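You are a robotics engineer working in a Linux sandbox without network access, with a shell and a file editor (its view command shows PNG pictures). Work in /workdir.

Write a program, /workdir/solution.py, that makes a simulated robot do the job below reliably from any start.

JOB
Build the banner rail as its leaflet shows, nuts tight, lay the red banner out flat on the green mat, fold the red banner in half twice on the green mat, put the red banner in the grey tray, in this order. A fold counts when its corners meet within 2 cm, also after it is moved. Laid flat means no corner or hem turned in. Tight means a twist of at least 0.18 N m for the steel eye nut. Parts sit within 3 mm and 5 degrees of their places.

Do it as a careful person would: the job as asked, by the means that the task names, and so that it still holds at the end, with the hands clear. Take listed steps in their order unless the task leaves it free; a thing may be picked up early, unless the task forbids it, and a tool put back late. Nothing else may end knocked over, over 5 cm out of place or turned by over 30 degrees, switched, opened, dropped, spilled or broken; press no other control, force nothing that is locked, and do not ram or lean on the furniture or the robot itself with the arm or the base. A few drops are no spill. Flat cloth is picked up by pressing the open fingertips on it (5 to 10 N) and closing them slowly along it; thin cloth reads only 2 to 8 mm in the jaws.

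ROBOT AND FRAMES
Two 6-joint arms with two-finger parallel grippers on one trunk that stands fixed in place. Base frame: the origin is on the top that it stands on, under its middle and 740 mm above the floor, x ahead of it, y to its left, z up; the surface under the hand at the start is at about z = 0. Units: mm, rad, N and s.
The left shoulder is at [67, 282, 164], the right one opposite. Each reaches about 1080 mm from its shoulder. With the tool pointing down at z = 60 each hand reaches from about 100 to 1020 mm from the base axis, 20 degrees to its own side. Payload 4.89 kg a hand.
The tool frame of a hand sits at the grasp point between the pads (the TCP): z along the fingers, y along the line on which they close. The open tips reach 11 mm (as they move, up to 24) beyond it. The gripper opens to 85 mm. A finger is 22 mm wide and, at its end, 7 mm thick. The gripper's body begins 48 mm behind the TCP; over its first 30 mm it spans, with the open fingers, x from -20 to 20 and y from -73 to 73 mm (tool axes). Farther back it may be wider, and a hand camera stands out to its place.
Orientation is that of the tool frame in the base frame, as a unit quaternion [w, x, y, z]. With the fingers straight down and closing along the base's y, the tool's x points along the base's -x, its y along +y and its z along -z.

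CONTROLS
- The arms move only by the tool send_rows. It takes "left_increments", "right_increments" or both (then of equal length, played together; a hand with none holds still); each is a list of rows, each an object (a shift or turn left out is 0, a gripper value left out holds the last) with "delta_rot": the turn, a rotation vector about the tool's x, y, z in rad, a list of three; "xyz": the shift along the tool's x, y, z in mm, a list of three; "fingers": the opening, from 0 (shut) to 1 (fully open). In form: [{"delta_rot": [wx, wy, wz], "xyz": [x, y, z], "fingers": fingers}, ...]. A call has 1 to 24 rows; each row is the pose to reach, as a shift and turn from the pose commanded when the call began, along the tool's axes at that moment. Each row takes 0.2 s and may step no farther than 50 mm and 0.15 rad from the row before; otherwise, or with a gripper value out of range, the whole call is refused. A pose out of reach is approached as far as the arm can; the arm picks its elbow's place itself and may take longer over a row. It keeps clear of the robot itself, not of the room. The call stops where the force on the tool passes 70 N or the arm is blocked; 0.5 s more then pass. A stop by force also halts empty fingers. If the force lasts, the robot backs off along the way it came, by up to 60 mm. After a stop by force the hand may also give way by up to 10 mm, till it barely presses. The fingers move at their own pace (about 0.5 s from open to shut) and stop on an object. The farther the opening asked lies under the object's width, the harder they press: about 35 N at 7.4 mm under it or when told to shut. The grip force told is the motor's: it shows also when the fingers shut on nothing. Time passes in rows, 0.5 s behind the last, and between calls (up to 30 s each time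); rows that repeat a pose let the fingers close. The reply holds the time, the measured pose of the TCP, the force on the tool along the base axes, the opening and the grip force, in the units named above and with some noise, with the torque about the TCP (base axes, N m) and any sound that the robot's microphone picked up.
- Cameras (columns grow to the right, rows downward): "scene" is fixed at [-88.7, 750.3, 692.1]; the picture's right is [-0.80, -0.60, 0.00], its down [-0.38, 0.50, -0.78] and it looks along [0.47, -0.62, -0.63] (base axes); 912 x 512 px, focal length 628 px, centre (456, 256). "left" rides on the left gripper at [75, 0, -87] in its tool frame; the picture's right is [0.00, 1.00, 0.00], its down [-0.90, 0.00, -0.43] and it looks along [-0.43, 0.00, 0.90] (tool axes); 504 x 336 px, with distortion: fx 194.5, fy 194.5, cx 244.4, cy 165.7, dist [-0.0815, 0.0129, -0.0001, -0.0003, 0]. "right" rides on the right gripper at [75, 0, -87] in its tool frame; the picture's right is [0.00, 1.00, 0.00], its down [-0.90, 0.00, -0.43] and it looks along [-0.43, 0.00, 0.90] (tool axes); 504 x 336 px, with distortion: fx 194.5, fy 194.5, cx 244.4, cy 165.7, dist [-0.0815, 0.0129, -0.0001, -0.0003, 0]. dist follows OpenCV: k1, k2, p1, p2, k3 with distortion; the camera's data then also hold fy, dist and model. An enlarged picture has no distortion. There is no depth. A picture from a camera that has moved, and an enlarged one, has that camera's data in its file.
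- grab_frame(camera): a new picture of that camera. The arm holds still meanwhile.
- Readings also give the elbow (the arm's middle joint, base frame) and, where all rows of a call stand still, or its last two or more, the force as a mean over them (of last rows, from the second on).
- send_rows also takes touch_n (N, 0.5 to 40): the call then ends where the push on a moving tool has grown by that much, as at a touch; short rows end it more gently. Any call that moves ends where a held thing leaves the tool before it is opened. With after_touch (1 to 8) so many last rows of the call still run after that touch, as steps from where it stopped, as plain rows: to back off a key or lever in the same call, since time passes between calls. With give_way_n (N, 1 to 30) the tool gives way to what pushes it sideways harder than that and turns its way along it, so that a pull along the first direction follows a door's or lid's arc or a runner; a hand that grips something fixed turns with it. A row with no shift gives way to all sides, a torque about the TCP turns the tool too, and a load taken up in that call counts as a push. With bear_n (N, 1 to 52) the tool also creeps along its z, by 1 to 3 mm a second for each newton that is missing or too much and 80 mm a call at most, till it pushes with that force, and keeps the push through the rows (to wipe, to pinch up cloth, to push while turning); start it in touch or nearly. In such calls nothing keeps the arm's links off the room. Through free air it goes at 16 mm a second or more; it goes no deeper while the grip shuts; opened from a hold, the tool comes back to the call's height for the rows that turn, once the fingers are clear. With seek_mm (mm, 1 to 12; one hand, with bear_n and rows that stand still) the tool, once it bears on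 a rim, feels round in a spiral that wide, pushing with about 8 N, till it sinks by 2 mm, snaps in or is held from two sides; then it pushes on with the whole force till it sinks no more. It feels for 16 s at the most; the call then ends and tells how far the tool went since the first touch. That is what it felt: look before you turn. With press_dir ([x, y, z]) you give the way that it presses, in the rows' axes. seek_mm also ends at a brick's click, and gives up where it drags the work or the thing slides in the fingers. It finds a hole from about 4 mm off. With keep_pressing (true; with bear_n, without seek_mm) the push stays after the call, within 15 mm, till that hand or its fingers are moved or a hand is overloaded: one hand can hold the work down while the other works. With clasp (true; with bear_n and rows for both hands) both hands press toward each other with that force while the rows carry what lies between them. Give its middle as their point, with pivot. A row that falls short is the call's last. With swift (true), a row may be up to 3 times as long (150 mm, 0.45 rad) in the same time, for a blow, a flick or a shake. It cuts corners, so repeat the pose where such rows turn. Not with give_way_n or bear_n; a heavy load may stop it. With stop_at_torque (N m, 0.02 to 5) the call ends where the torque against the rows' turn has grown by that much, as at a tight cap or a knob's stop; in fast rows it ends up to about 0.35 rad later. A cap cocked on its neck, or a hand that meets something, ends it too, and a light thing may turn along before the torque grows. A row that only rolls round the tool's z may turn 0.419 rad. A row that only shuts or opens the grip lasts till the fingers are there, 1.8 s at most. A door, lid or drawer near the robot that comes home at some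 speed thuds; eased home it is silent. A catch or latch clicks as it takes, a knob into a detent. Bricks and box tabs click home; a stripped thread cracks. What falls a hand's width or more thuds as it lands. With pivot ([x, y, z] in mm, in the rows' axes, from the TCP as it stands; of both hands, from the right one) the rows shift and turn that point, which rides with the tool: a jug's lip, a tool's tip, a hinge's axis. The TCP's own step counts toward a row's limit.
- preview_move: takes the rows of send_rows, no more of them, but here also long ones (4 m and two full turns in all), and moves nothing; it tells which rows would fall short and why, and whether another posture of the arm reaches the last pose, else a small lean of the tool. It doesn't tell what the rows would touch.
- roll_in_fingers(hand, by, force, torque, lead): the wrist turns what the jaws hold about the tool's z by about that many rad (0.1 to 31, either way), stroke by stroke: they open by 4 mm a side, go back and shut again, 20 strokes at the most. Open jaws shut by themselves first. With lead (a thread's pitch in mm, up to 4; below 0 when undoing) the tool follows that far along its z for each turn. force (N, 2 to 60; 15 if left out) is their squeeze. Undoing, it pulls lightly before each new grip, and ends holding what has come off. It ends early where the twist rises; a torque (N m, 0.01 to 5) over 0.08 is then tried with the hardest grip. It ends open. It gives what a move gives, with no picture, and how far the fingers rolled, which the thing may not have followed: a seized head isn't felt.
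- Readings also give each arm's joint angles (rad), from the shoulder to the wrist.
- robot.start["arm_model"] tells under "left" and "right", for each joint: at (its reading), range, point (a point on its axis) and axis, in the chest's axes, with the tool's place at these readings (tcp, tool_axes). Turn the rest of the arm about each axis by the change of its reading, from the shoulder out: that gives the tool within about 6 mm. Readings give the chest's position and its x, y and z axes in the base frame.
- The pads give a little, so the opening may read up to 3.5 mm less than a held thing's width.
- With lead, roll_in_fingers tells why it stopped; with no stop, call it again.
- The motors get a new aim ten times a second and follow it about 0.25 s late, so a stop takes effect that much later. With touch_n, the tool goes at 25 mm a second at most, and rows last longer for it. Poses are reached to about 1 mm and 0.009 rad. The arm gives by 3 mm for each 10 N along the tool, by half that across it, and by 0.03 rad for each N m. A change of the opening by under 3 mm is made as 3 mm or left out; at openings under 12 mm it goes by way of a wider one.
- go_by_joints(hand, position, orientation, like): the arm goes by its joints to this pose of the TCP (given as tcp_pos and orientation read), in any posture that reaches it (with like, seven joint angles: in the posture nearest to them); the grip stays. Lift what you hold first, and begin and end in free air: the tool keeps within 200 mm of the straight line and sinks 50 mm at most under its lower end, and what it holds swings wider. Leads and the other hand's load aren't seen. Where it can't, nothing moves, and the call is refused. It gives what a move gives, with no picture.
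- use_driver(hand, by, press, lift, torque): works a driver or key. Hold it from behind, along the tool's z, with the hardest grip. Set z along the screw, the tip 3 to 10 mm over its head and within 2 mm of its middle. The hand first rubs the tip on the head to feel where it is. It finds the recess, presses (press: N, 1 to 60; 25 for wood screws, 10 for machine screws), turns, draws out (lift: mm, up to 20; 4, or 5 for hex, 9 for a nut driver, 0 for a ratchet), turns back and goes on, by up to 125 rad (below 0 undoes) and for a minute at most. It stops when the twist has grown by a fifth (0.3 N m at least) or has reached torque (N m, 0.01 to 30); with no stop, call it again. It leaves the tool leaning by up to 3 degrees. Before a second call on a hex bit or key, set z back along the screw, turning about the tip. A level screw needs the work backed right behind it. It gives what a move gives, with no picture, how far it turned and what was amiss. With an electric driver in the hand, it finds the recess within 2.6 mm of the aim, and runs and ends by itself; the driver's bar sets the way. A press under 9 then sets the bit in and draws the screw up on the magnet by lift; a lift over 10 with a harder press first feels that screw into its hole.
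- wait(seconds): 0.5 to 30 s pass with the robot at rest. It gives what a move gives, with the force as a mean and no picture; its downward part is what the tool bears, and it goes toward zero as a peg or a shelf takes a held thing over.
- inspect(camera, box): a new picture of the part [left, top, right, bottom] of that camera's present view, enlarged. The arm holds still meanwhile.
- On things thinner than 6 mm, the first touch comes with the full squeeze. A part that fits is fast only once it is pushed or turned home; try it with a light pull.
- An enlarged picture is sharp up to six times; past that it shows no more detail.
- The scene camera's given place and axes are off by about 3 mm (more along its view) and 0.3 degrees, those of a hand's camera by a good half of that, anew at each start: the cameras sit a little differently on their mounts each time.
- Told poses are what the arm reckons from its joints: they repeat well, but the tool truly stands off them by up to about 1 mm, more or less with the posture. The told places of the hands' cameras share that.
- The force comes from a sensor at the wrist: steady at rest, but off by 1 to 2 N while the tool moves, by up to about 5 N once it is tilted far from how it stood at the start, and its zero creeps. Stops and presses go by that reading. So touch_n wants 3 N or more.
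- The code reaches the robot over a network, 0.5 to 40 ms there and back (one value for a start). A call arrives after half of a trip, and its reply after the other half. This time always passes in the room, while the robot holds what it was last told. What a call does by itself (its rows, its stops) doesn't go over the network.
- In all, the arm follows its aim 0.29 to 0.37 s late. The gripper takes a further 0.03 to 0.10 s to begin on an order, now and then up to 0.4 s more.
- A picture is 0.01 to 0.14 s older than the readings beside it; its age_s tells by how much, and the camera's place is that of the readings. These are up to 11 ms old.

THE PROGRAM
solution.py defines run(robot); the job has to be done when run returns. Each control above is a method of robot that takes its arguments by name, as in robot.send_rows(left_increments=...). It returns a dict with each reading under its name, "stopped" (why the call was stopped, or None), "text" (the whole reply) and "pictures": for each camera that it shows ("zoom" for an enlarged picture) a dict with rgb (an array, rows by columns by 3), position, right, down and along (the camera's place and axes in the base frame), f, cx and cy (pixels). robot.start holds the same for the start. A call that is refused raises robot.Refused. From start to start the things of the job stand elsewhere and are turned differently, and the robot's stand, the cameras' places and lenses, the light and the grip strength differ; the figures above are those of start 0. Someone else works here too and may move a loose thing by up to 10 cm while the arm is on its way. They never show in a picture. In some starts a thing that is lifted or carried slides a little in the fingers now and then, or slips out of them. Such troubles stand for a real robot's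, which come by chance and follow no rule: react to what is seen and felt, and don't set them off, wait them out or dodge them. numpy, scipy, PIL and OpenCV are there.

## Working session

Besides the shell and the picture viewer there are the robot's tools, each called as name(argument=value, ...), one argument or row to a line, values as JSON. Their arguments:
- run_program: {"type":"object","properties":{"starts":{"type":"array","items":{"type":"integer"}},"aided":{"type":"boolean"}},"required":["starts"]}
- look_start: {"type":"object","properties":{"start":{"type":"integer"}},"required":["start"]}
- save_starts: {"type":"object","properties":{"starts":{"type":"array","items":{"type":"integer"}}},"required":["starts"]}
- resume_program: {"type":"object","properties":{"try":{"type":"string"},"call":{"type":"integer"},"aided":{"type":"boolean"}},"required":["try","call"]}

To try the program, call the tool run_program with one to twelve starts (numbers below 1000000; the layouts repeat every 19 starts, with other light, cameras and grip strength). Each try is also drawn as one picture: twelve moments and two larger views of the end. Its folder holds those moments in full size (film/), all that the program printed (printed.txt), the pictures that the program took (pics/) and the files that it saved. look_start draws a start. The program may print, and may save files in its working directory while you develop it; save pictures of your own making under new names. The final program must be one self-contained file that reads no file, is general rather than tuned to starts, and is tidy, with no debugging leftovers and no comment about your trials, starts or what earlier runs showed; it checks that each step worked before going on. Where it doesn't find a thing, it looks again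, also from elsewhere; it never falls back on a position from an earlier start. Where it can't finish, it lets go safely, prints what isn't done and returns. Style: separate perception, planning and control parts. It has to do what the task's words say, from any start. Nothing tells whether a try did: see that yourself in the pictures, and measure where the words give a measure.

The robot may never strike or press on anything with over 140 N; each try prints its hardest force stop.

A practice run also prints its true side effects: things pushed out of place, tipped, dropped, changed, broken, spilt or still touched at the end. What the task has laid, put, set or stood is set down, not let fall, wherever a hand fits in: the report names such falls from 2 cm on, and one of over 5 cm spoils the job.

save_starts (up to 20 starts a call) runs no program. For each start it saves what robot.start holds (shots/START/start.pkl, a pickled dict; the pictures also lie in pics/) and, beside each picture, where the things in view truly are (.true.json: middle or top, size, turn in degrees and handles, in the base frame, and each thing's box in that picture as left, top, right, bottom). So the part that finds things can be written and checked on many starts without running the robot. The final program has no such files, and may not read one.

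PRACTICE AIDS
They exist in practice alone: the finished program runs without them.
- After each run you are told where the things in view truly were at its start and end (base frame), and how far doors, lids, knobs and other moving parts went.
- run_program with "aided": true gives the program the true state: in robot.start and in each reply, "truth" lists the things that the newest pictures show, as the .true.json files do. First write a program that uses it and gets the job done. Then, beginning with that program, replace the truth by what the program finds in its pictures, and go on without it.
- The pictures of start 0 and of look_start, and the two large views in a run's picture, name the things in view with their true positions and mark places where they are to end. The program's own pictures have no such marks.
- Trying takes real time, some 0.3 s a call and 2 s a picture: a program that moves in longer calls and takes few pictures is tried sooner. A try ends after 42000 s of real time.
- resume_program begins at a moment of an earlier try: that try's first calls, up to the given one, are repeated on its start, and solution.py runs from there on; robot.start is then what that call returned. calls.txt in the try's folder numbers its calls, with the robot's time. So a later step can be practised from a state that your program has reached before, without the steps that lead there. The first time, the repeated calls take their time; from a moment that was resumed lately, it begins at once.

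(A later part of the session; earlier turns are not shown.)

View /workdir/view/a.png

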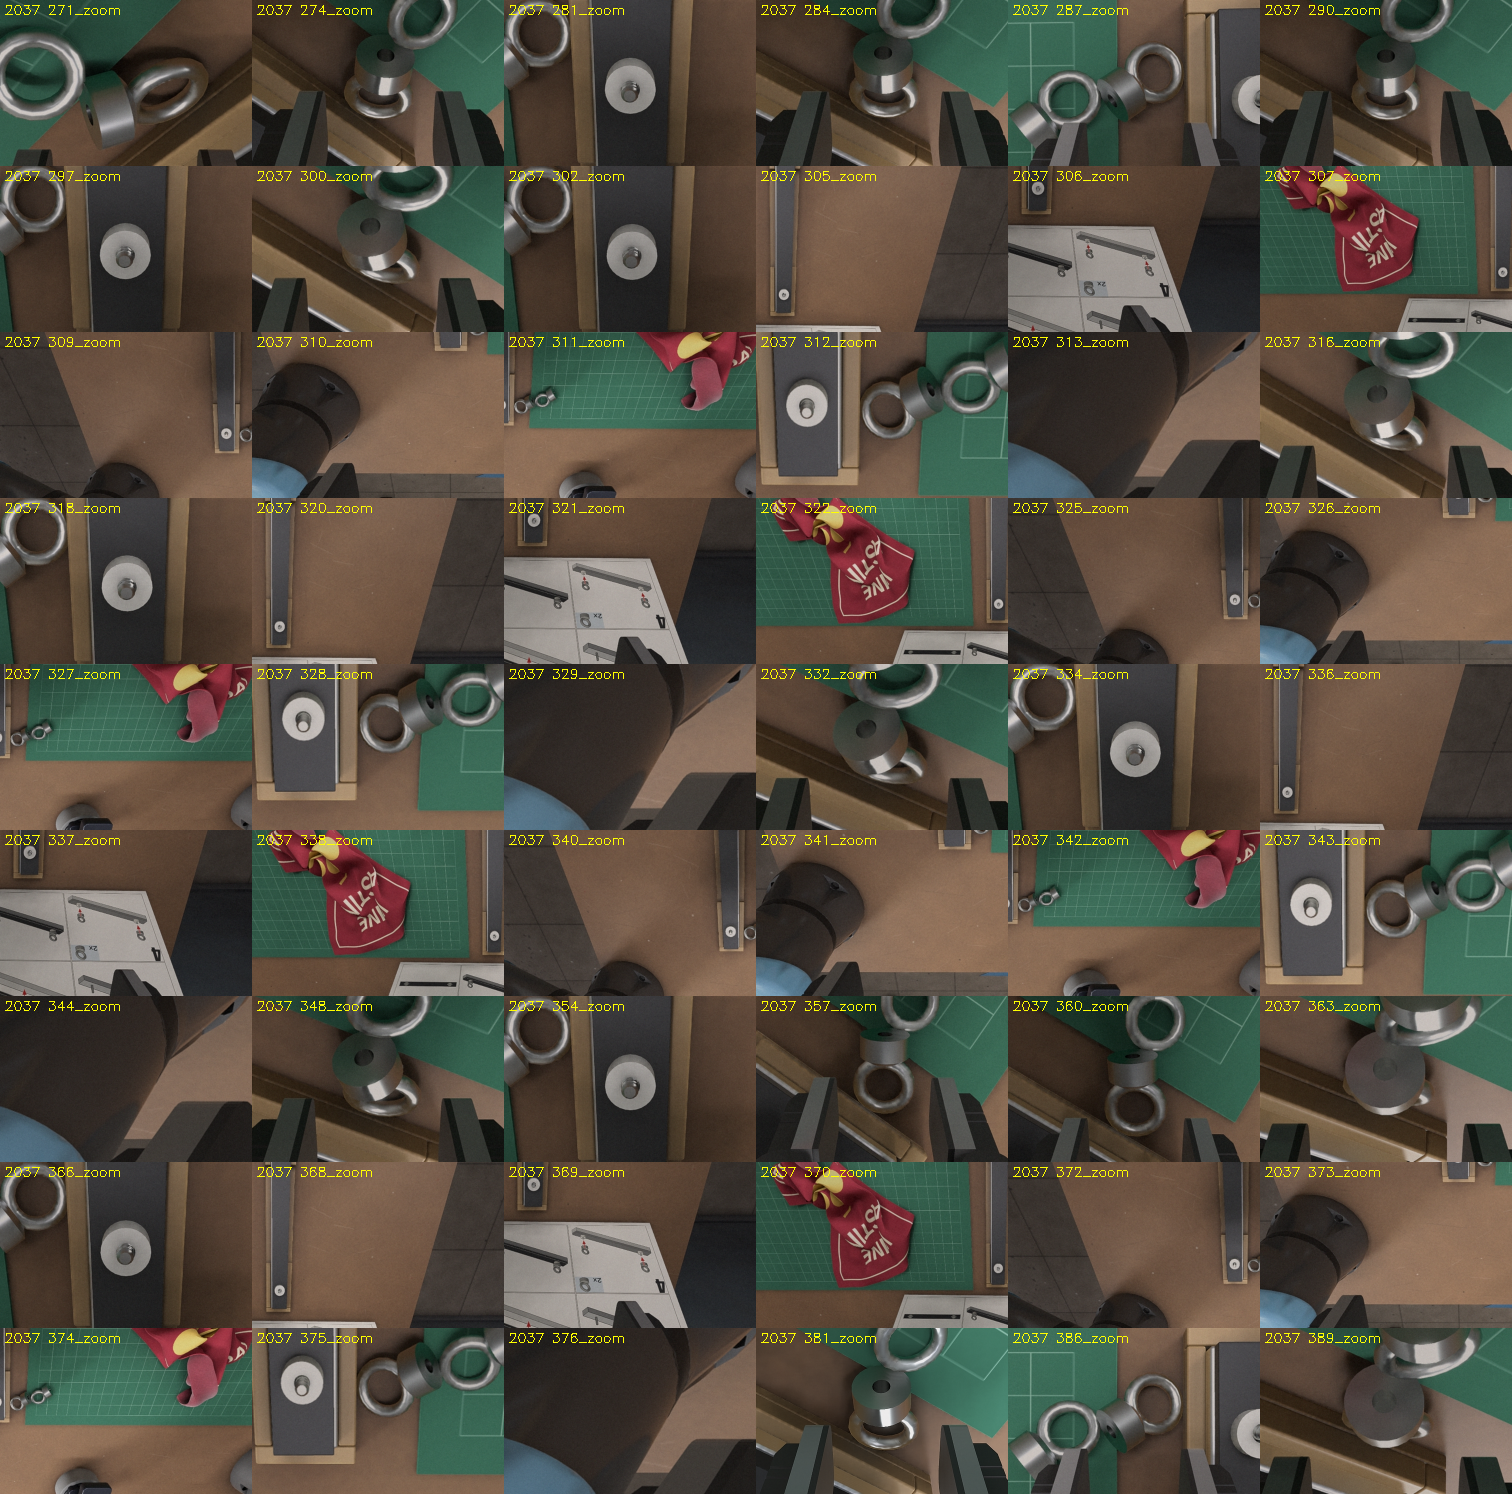

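View /workdir/runs/103_start2038/film.png

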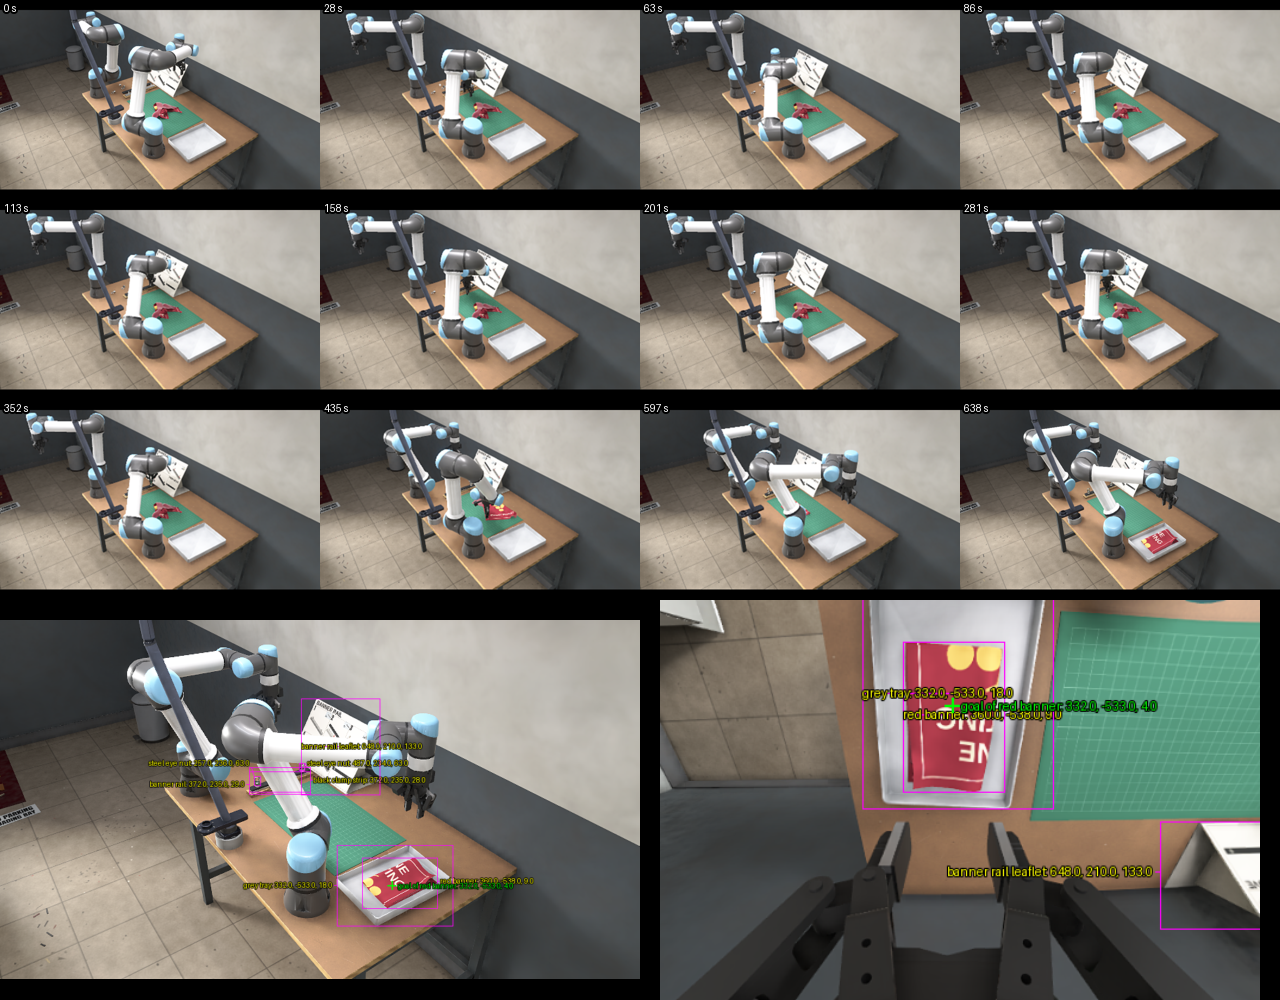

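```bash
cd /workdir; python dev/pk.py 3 1.0 $(ls runs/103_start2038/pics/*.png | tail -6); python dev/du.py runs/103_start2038 355 379; cat dev/probe.py; sed -n '/^class Packet/,$p' src/45_pinches.py; sed -n '/^def corner_wipes/,/^def /p' src/45_pinches.py; sed -n '/^class Sheet/,/^def beside/p' src/30_banner.py
```

```text
[581.9s] 355:I0.0 356:3.1 357:3.4 358:2.5 359:3.1 360:1.5 361:I0.0 362:1.9 363:G0.1 364:2.2 365:I0.0 366:2.1 367:1.9 368:7.0 369:4.3 370:2.5 371:1.5 372:2.1 373:3.7 374:4.2
[629.1s] 375:G0.1 376:4.5 377:2.5 378:2.1 379:I0.0
def run(robot):
    s = robot.start
    print(s["text"][:200].replace("\n", " "))
    for k in ("right_tcp_pos", "right_orientation", "right_ft_force", "right_ft_torque", "right_width", "stopped"):
        print(k, s.get(k))
    r = robot.grab_frame(camera="scene")
    for t in r.get("truth", []):
        if any(w in str(t.get("name")) for w in ("spacer", "rail", "strip", "nut")):
            print({k: v for k, v in t.items() if k != "box"})
class Packet:
    """The quartered banner. Places are given along its right side from the four corners, and inward.

    The left jaws push the second fold up. The right hand's lower finger goes in beneath it, runs back
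    under all four layers like a paper knife, and clamps them at the corners.
    """

    LEAN, SLANT, OPENING = 0.85, 0.95, 44.0
    CLAMPED, PINNED = (24.0, 23.0), (77.0, 92.0)
    HANG = 200.0

    def __init__(self, sheet):
        self.origin, side = sheet.corners[2], sheet.corners[3] - sheet.corners[2]
        self.length, self.along, self.inward = norm(side), unit(side), across(unit(side))

    def point(self, along, inward):
        return self.origin + along * self.along + inward * self.inward

    def arching(self, opening):
        """The left jaws astride the second fold; the finger on the cloth stays put and bears the load."""
        axes = leaned(tool(heading(self.inward)), heading(self.inward), 0.3)
        return Pinch("left", self.point(self.length - self.PINNED[0] + opening / 2, self.PINNED[1]), -self.along,
                     heading(self.inward), leaned(axes, heading(self.along), 1.2 / (opening + 7)), opening, 1.0)

    def knife(self, along, inward, gap=0.8, opening=OPENING):
        """The right hand's pose with the tip of its lower finger a gap above a place."""
        way = heading(self.along) - self.SLANT
        axes = leaned(tool(way + math.pi / 2), way, self.LEAN)
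        tip = at_height(self.point(along, inward), MAT_TOP + 7 * math.sin(self.LEAN) + gap)
        return tip + opening / 2 * axes[:, 1] - finger_reach(opening) * axes[:, 2], axes

    def entering(self):
        """The knife's poses from beyond the fold to the corners."""
        return [self.knife(*place) for place in (
            (self.length + 20, 13), (self.length - 50, 15), (self.length - 85, self.CLAMPED[1]), self.CLAMPED)]

    def clamping(self):
        """Stages in which the jaws close toward the lower finger; the arm, being slower, is sent ahead."""
        openings = (self.OPENING, 34, 24, 14, 0, 0, 0)
        poses = [self.knife(*self.CLAMPED, 0.8, max(opening, 5)) for opening in openings[1:]]
        return [{"right": (position + 4 * axes[:, 1], axes, opening)} for (position, axes), opening in zip(poses, openings)]

    def hanging(self, tips, way, pitch):
        """A stage in which the packet leaves the jaws against a way, sloping down by pitch."""
        down = -at_height(way, 0) * math.cos(pitch) - UP * math.sin(pitch)
        side, cos, sin = at_height(across(way), 0), math.cos(self.SLANT), math.sin(self.SLANT)
        return {"right": in_reach("right", tips, np.column_stack(
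            [-sin * side - cos * down, np.cross(side, down), sin * down - cos * side]))}

    def lifting(self):
        course = (((0, 10), 60, 1.0), ((10, 45), 130, 1.25), ((25, 105), 200, 1.45), ((40, 170), 275, 1.57))
        return [self.hanging(at_height(self.point(*np.add(self.CLAMPED, shift)), height), -self.inward, pitch)
                for shift, height, pitch in course]

    def over(self, tray, along, height, pitch):
        return self.hanging(at_height(tray.point(along, -40), height), tray.basis[0], pitch)

    def laying(self, tray):
        """Stages that draw the packet along the tray as it comes down."""
        course = [(0, self.HANG + 55)] * 2 + descent(self.HANG, 215) + [(217, 26)]
        return [self.over(tray, run - 112, height, 1.22) for run, height in course]


# ======================================================================================
# Planning: sliding the open banner over the mat
# ======================================================================================

# Fingertips that press on the cloth at spot and move by shift.
Slide = namedtuple("Slide", "hand spot shift axes opening")


def slide_between(hands, start, end, scene, opening=30.0):
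    """A slide for the first of these hands that reaches both places, or None."""
    for hand in hands:
        for yaw in ahead_of(scene.mat) - SIDE[hand] * vec(0, 1.57, 0.8, -0.8, -1.57):
            axes = stance(hand, [start, end], yaw, opening, scene)
            if axes is not None:
                return Slide(hand, start, end - start, axes, opening)
    return None


def wrists_apart(one, another):
    """Whether two hands that slide together keep clear of each other."""
    return all(norm(at_height(one.spot - another.spot + share * (one.shift - another.shift), 0)
                    - (WRIST_TO_TCP + TIP_REACH) * (one.axes[:, 2] - another.axes[:, 2])) > 195 for share in (0, 1))


def slide_pair(hands, moves, scene, opening=30.0):
    """Slides for two hands, each with its start and end, or None if they cannot be made together."""
    slides = [slide_between([hand], *move, scene, opening) for hand, move in zip(hands, moves)]
    return slides if all(slides) and wrists_apart(*slides) else None


def edge_slides(hands, spot, edge, move_at, scene):
    """Slides at the spot and, on a long edge, at another one further along it; or None."""
    if norm(edge) < BANNER_SIZE.mean():
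        slide = slide_between(hands, *move_at(spot), scene)
        return slide and [slide]
    pairs = (slide_pair(hands, [move_at(spot), move_at(spot + share * edge)], scene) for share in (0.83, 0.75, 0.67, 0.6, 0.53))
    return next(filter(None, pairs), None)


def swung(points, centre, shift, angle):
    return centre + shift + (points - centre) @ turn(UP * angle)[:2, :2].T


def scrape_slides(sheet, index, scene):
    """Slides that take a corner which is turned under out past the mat's edge, and others that bring it back.

    The turned piece drops behind the edge and catches there. Where room is short, the next corner lags behind.
    """
    corner, ear, steps = sheet.corners[index], 1.41 * sheet.gaps[index], np.arange(200, 0, -4.0)
    hands = HANDS if index < 2 else HANDS[::-1]
    for behind, beside, lag in ((index ^ 1, 3 - index, 0), (3 - index, index ^ 1, 0), (index ^ 1, 3 - index, 0.5),
                                (index ^ 1, 3 - index, 1)):
        out, edge = unit(corner - sheet.corners[behind]), sheet.corners[beside] - corner
        past = scene.mat.outside(corner + steps[:, None] * out)
        for step in steps[(past > ear + 8) & (past < ear + 22)]:
            motion = corner, step * out, -lag * step * (out @ across(edge)) / norm(edge) ** 2
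            if scene.ground_room(swung(corner + np.linspace(0, 1, 12)[:, None] * edge, *motion)).min() > -4:
                moves = [edge_slides(hands, corner - out * (ear + 30) + unit(edge) * 40, edge,
                                     lambda spot: (spot, swung(spot, *motion)), scene),
                         edge_slides(hands, sheet.corners[behind] + out * 45 + unit(edge) * 35, edge,
                                     lambda spot: (swung(spot, *motion), spot - 5 * out), scene)]
                if all(moves):
                    return moves
    return None


def placing_slides(sheet, scene):
    """Slides that draw the banner by a long side square onto the mat, or None."""
    left, back = scene.mat.local(sheet.corners.mean(0))
    goals = [on_mat(scene.mat, i * BANNER_SIZE[1] / 2 + np.clip(-back, -8, 8), np.clip(left, 0, 40) + j * BANNER_SIZE[0] / 2)
             for i, j in ((1, 1), (-1, 1), (-1, -1), (1, -1))]
    for insets in sorted(((a, b) for a in range(25, 130, 25) for b in range(25, 130, 25)), key=sum):
        moves = [[corners[k] + (inset + 0.7 * sheet.gaps[k]) * unit(corners[3 - k] - corners[k])
                  + (25 + 0.7 * sheet.gaps[k]) * unit(corners[k ^ 1] - corners[k]) for corners in (sheet.corners, goals)]
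                 for k, inset in zip((0, 3) if back > 0 else (1, 2), insets)]
        slides = slide_pair(HANDS, moves, scene)
        if slides:
            return slides
    return None


def corner_wipes(sheet, scene):
    """For each pair of corners, left and right, the wipes out over their tips that are in reach."""
    pairs = []
    for pair in ((0, 3), (1, 2)):
        wipes = []
        for hand, index in zip(HANDS, pair):
            corner, tip = sheet.corners[index], sheet.tips[index]
            out = unit(unit(corner - sheet.corners[index - 1]) + unit(corner - sheet.corners[index - 3]))
            end = (tip.xy if tip.gap and norm(tip.xy - corner) < 14 else corner) + 4 * out
            shift = out * np.clip(3.2 * sheet.gaps[index], 50, 115)
            axes = stance(hand, [end - shift, end], heading(-out), 0.0, scene)
            if axes is not None:
                wipes.append(Slide(hand, end - shift, shift, axes, 0.0))
        pairs.append(wipes)
    return [wipes for wipes in pairs if wipes]


def stretch_slides(sheet, scene, avoid, margin):
    """The side to pull, and slides for both hands that draw it out from the opposite one and keep all on the mat."""
    options = []
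    for side in range(4):
        a, b, c, d = np.roll(sheet.corners, 1 - side, 0)
        along, (length, depth) = unit(c - d), np.roll(BANNER_SIZE, side)
        out = -across(along)
        for pull in range(6, 140, 12):
            ends = [(c + d) / 2 + out * (pull + depth) + along * way * length / 2 for way in (-1, 1)]
            overhang = scene.mat.outside(ends + [c + out * pull, d + out * pull]).max()
            cost = (abs(norm(c - d) - length) + sheet.dents[side - 2] + 3 * max(0.0, overhang + 6) + 0.1 * pull
                    + 10 * (side % 2) + 15 * (side == avoid))
            moves = []
            for corner, end, way, gap in zip((a, b), ends, (-1, 1), np.roll(sheet.gaps, 1 - side)):
                inset = -(margin + 0.7 * gap) * (way * along + out)
                moves.append((corner + inset, end + inset + 2 * way * along))
            options.append((cost, side, sorted(moves, key=lambda move: -move[0] @ (0.5, 1))))
    for _, side, moves in sorted(options, key=lambda option: option[0])[:20]:
        slides = slide_pair(HANDS, moves, scene, 14.0)
        if slides:
            return side, slides
    return None, None
def corner_wipes(sheet, scene):
    """For each pair of corners, left and right, the wipes out over their tips that are in reach."""
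    pairs = []
    for pair in ((0, 3), (1, 2)):
        wipes = []
        for hand, index in zip(HANDS, pair):
            corner, tip = sheet.corners[index], sheet.tips[index]
            out = unit(unit(corner - sheet.corners[index - 1]) + unit(corner - sheet.corners[index - 3]))
            end = (tip.xy if tip.gap and norm(tip.xy - corner) < 14 else corner) + 4 * out
            shift = out * np.clip(3.2 * sheet.gaps[index], 50, 115)
            axes = stance(hand, [end - shift, end], heading(-out), 0.0, scene)
            if axes is not None:
                wipes.append(Slide(hand, end - shift, shift, axes, 0.0))
        pairs.append(wipes)
    return [wipes for wipes in pairs if wipes]


def stretch_slides(sheet, scene, avoid, margin):
class Sheet:
    """Four straight edges fitted to a cloth: corners far left, near left, near right and far right.

    Side k ends at corner k. A corner's gap is the cloth missing there, a side's dent how much it wavers.
    """

    def __init__(self, cloth, mat):
        box = box_round(cloth.plan, cloth.mask)
        frame = Box(box.xy, mat.angle + wrap(box.angle - mat.angle, math.pi / 2), (0, 0))
        local, self.cloth, self.dents, lines = frame.local(cloth.outline), cloth, [], []
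        half = np.ptp(local, axis=0) / 2
        for axis, sign in ((1, -1), (0, 1), (1, 1), (0, -1)):
            along, out = local[:, 1 - axis], sign * local[:, axis]
            edge = (out > 0.3 * half[axis]) & (np.abs(along) < max(half[1 - axis] - 32, 0.5 * half[1 - axis]))
            points = cloth.outline[edge if edge.sum() > 5 else out > 0].astype(np.float32)
            dx, dy, x, y = cv2.fitLine(points, cv2.DIST_HUBER, 2.0, 0.01, 0.01).ravel()
            lines.append((vec(x, y), vec(dx, dy)))
            self.dents.append(float(np.ptp((points - (x, y)) @ vec(-dy, dx))))
        self.corners = np.array([meet(*lines[k], *lines[(k + 1) % 4]) for k in range(4)])
        self.tips = [cloth.tip_near(corner) for corner in self.corners]
        self.gaps = [min(cloth.distance_to(corner), tip.gap or math.inf) for corner, tip in zip(self.corners, self.tips)]
        self.front = len(cloth.printed(cloth.mask)) > 0.08 * cloth.mask.sum()
        self.sides = np.linalg.norm(np.roll(self.corners, 1, 0) - self.corners, axis=1)
        self.skew = abs(norm(self.corners[0] - self.corners[2]) - norm(self.corners[1] - self.corners[3]))

    def matches(self, size, slack, gap, dent):
        """Whether it is a rectangle of this size (far side first), within these limits."""
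        return (np.abs(self.sides - np.tile(size, 2)).max() < slack and self.skew < 2 * slack
                and max(self.gaps) < gap and max(self.dents) < dent)

    def lies_on(self, box, margin=4.0):
        return box.outside(self.corners).max() < margin

    def is_open(self):
        """Whether it lies open with its front up, which is how it folds best and how its print shows the top layer."""
        return self.front and self.matches(BANNER_SIZE, 42, 48, 38)

    def is_flat(self):
        return self.front and self.matches(BANNER_SIZE, 9, EAR_GAP, 9.5)

    def has_even_hems(self):
        """Whether the right side is as long, as straight and as sharp at its corners as a single short hem."""
        return abs(self.sides[3] - BANNER_SIZE[1]) < 18 and max(self.gaps[2:]) < 12 and self.dents[3] < 14

    def juts(self, index):
        """How far lower layers stand out past the two hems of the top layer, whose corner its printed border gives."""
        cloth, corner = self.cloth, self.corners[index]
        hems = np.array([unit(self.corners[k] - corner) for k in (index - 1, index - 3)])
        border = cloth.printed(np.linalg.norm(cloth.plan.xy - corner, axis=-1) < 90)
        if len(border) < 30:
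            return np.full(2, math.inf)
        top = border[np.argsort(border @ hems.sum(0))[:3]].mean(0) - (BORDER_INSET - 1) * hems.sum(0)
        ring = (cloth.outline - top) @ hems.T
        ring = ring[np.abs(ring).max(1) < 40]
        return -vec(*(ring[np.abs(ring[:, 1 - k] - 18) < 10, k].min(initial=40) for k in (0, 1)))

    def is_quartered(self, index):
        """Whether it is folded in four, with straight hems that meet at this corner; its folds may bulge."""
        if not self.matches(BANNER_SIZE / 2 + (2, 0), 32, 30, 40):
            return False
        juts = self.juts(index)
        return (max(self.dents[index], self.dents[index + 1]) < 16 and self.gaps[index] < 12
                and juts.min() > -3 and norm(np.maximum(juts, 0)) < LARGEST_JUT)


# ======================================================================================
# Perception: the tray
# ======================================================================================

TRAY_SIZE, TRAY_RIM, TRAY_FLOOR = vec(322, 222), 36.0, 4.0


def beside(mat):
```

View /workdir/view/a.png

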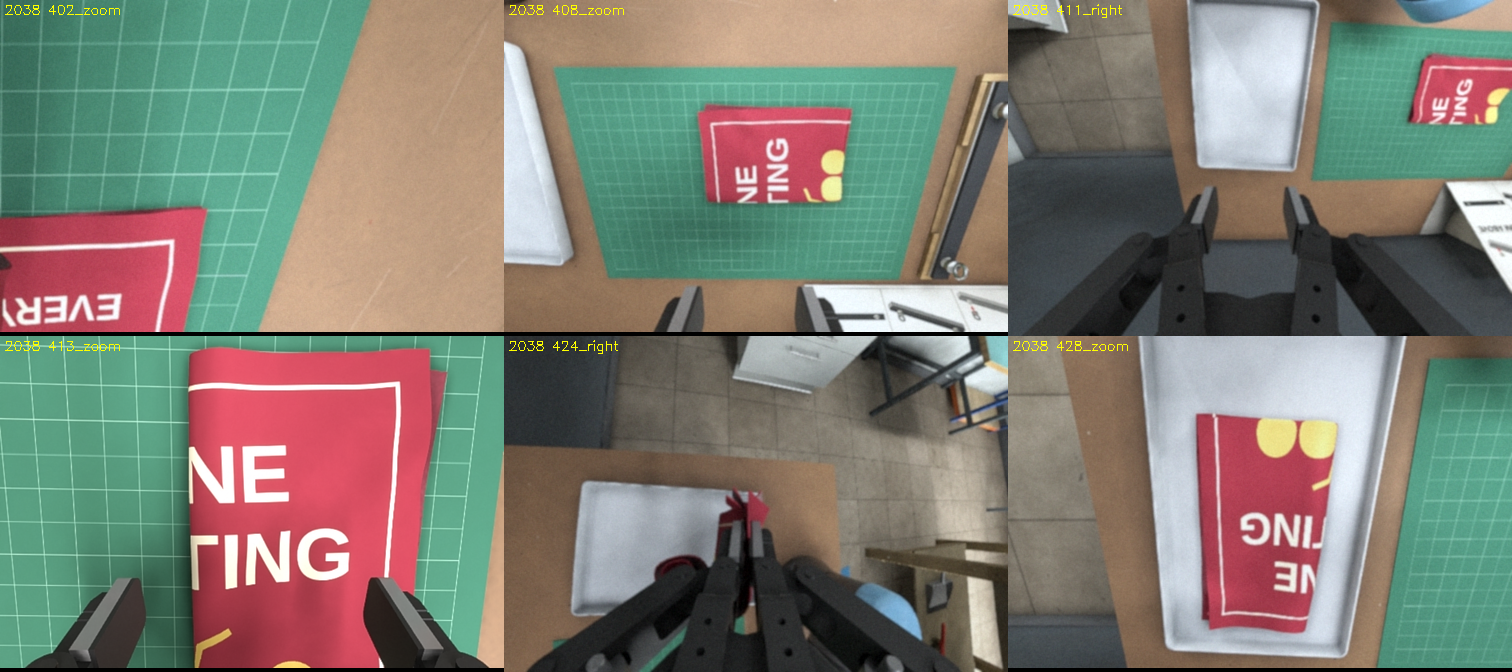

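```bash
cd /workdir; wc -l src/*.py; cat src/80_run.py; cat dev/build.sh
```

```text
   126 src/10_geometry.py
   252 src/20_vision.py
   108 src/22_shapes.py
   180 src/24_find.py
   249 src/30_banner.py
   123 src/40_grasps.py
   436 src/45_pinches.py
   157 src/50_arms.py
   110 src/52_eyes.py
   532 src/60_rail.py
   588 src/70_cloth.py
    32 src/80_run.py
  2893 total


# ======================================================================================
# The job
# ======================================================================================

def let_go_safely(bench, banner):
    """Sets down whatever is held and lifts the hands clear."""
    try:
        if bench.held:
            bench.recover()
        elif bench.scene.mat:
            banner.fingers.recover()
    except (Mishap, Failed) as trouble:
        print("the hands are not clear:", trouble)


def run(robot):
    arms, scene = Arms(robot), Scene()
    eyes = Eyes(arms)
    bench, banner = Bench(arms, eyes, scene), BannerJob(arms, eyes, scene)
    undone = "the rail, and laying out, folding and putting away the banner"
    try:
        bench.overview()
        RailBuilder(arms, eyes, scene, bench).build()
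        undone = "the banner is not folded in the tray"
        banner.do()
    except (Mishap, Failed) as trouble:
        let_go_safely(bench, banner)
        print(f"not done: {undone} ({trouble})")
    else:
        print("done: the rail is built and the banner lies folded in the tray")
#!/bin/sh
cd /workdir; extra=""; for n in "$@"; do extra="$extra dev/$n.py"; done
cat src/*.py dev/hooks.py $extra > solution.py && python -c "import ast;ast.parse(open('solution.py').read())"
```

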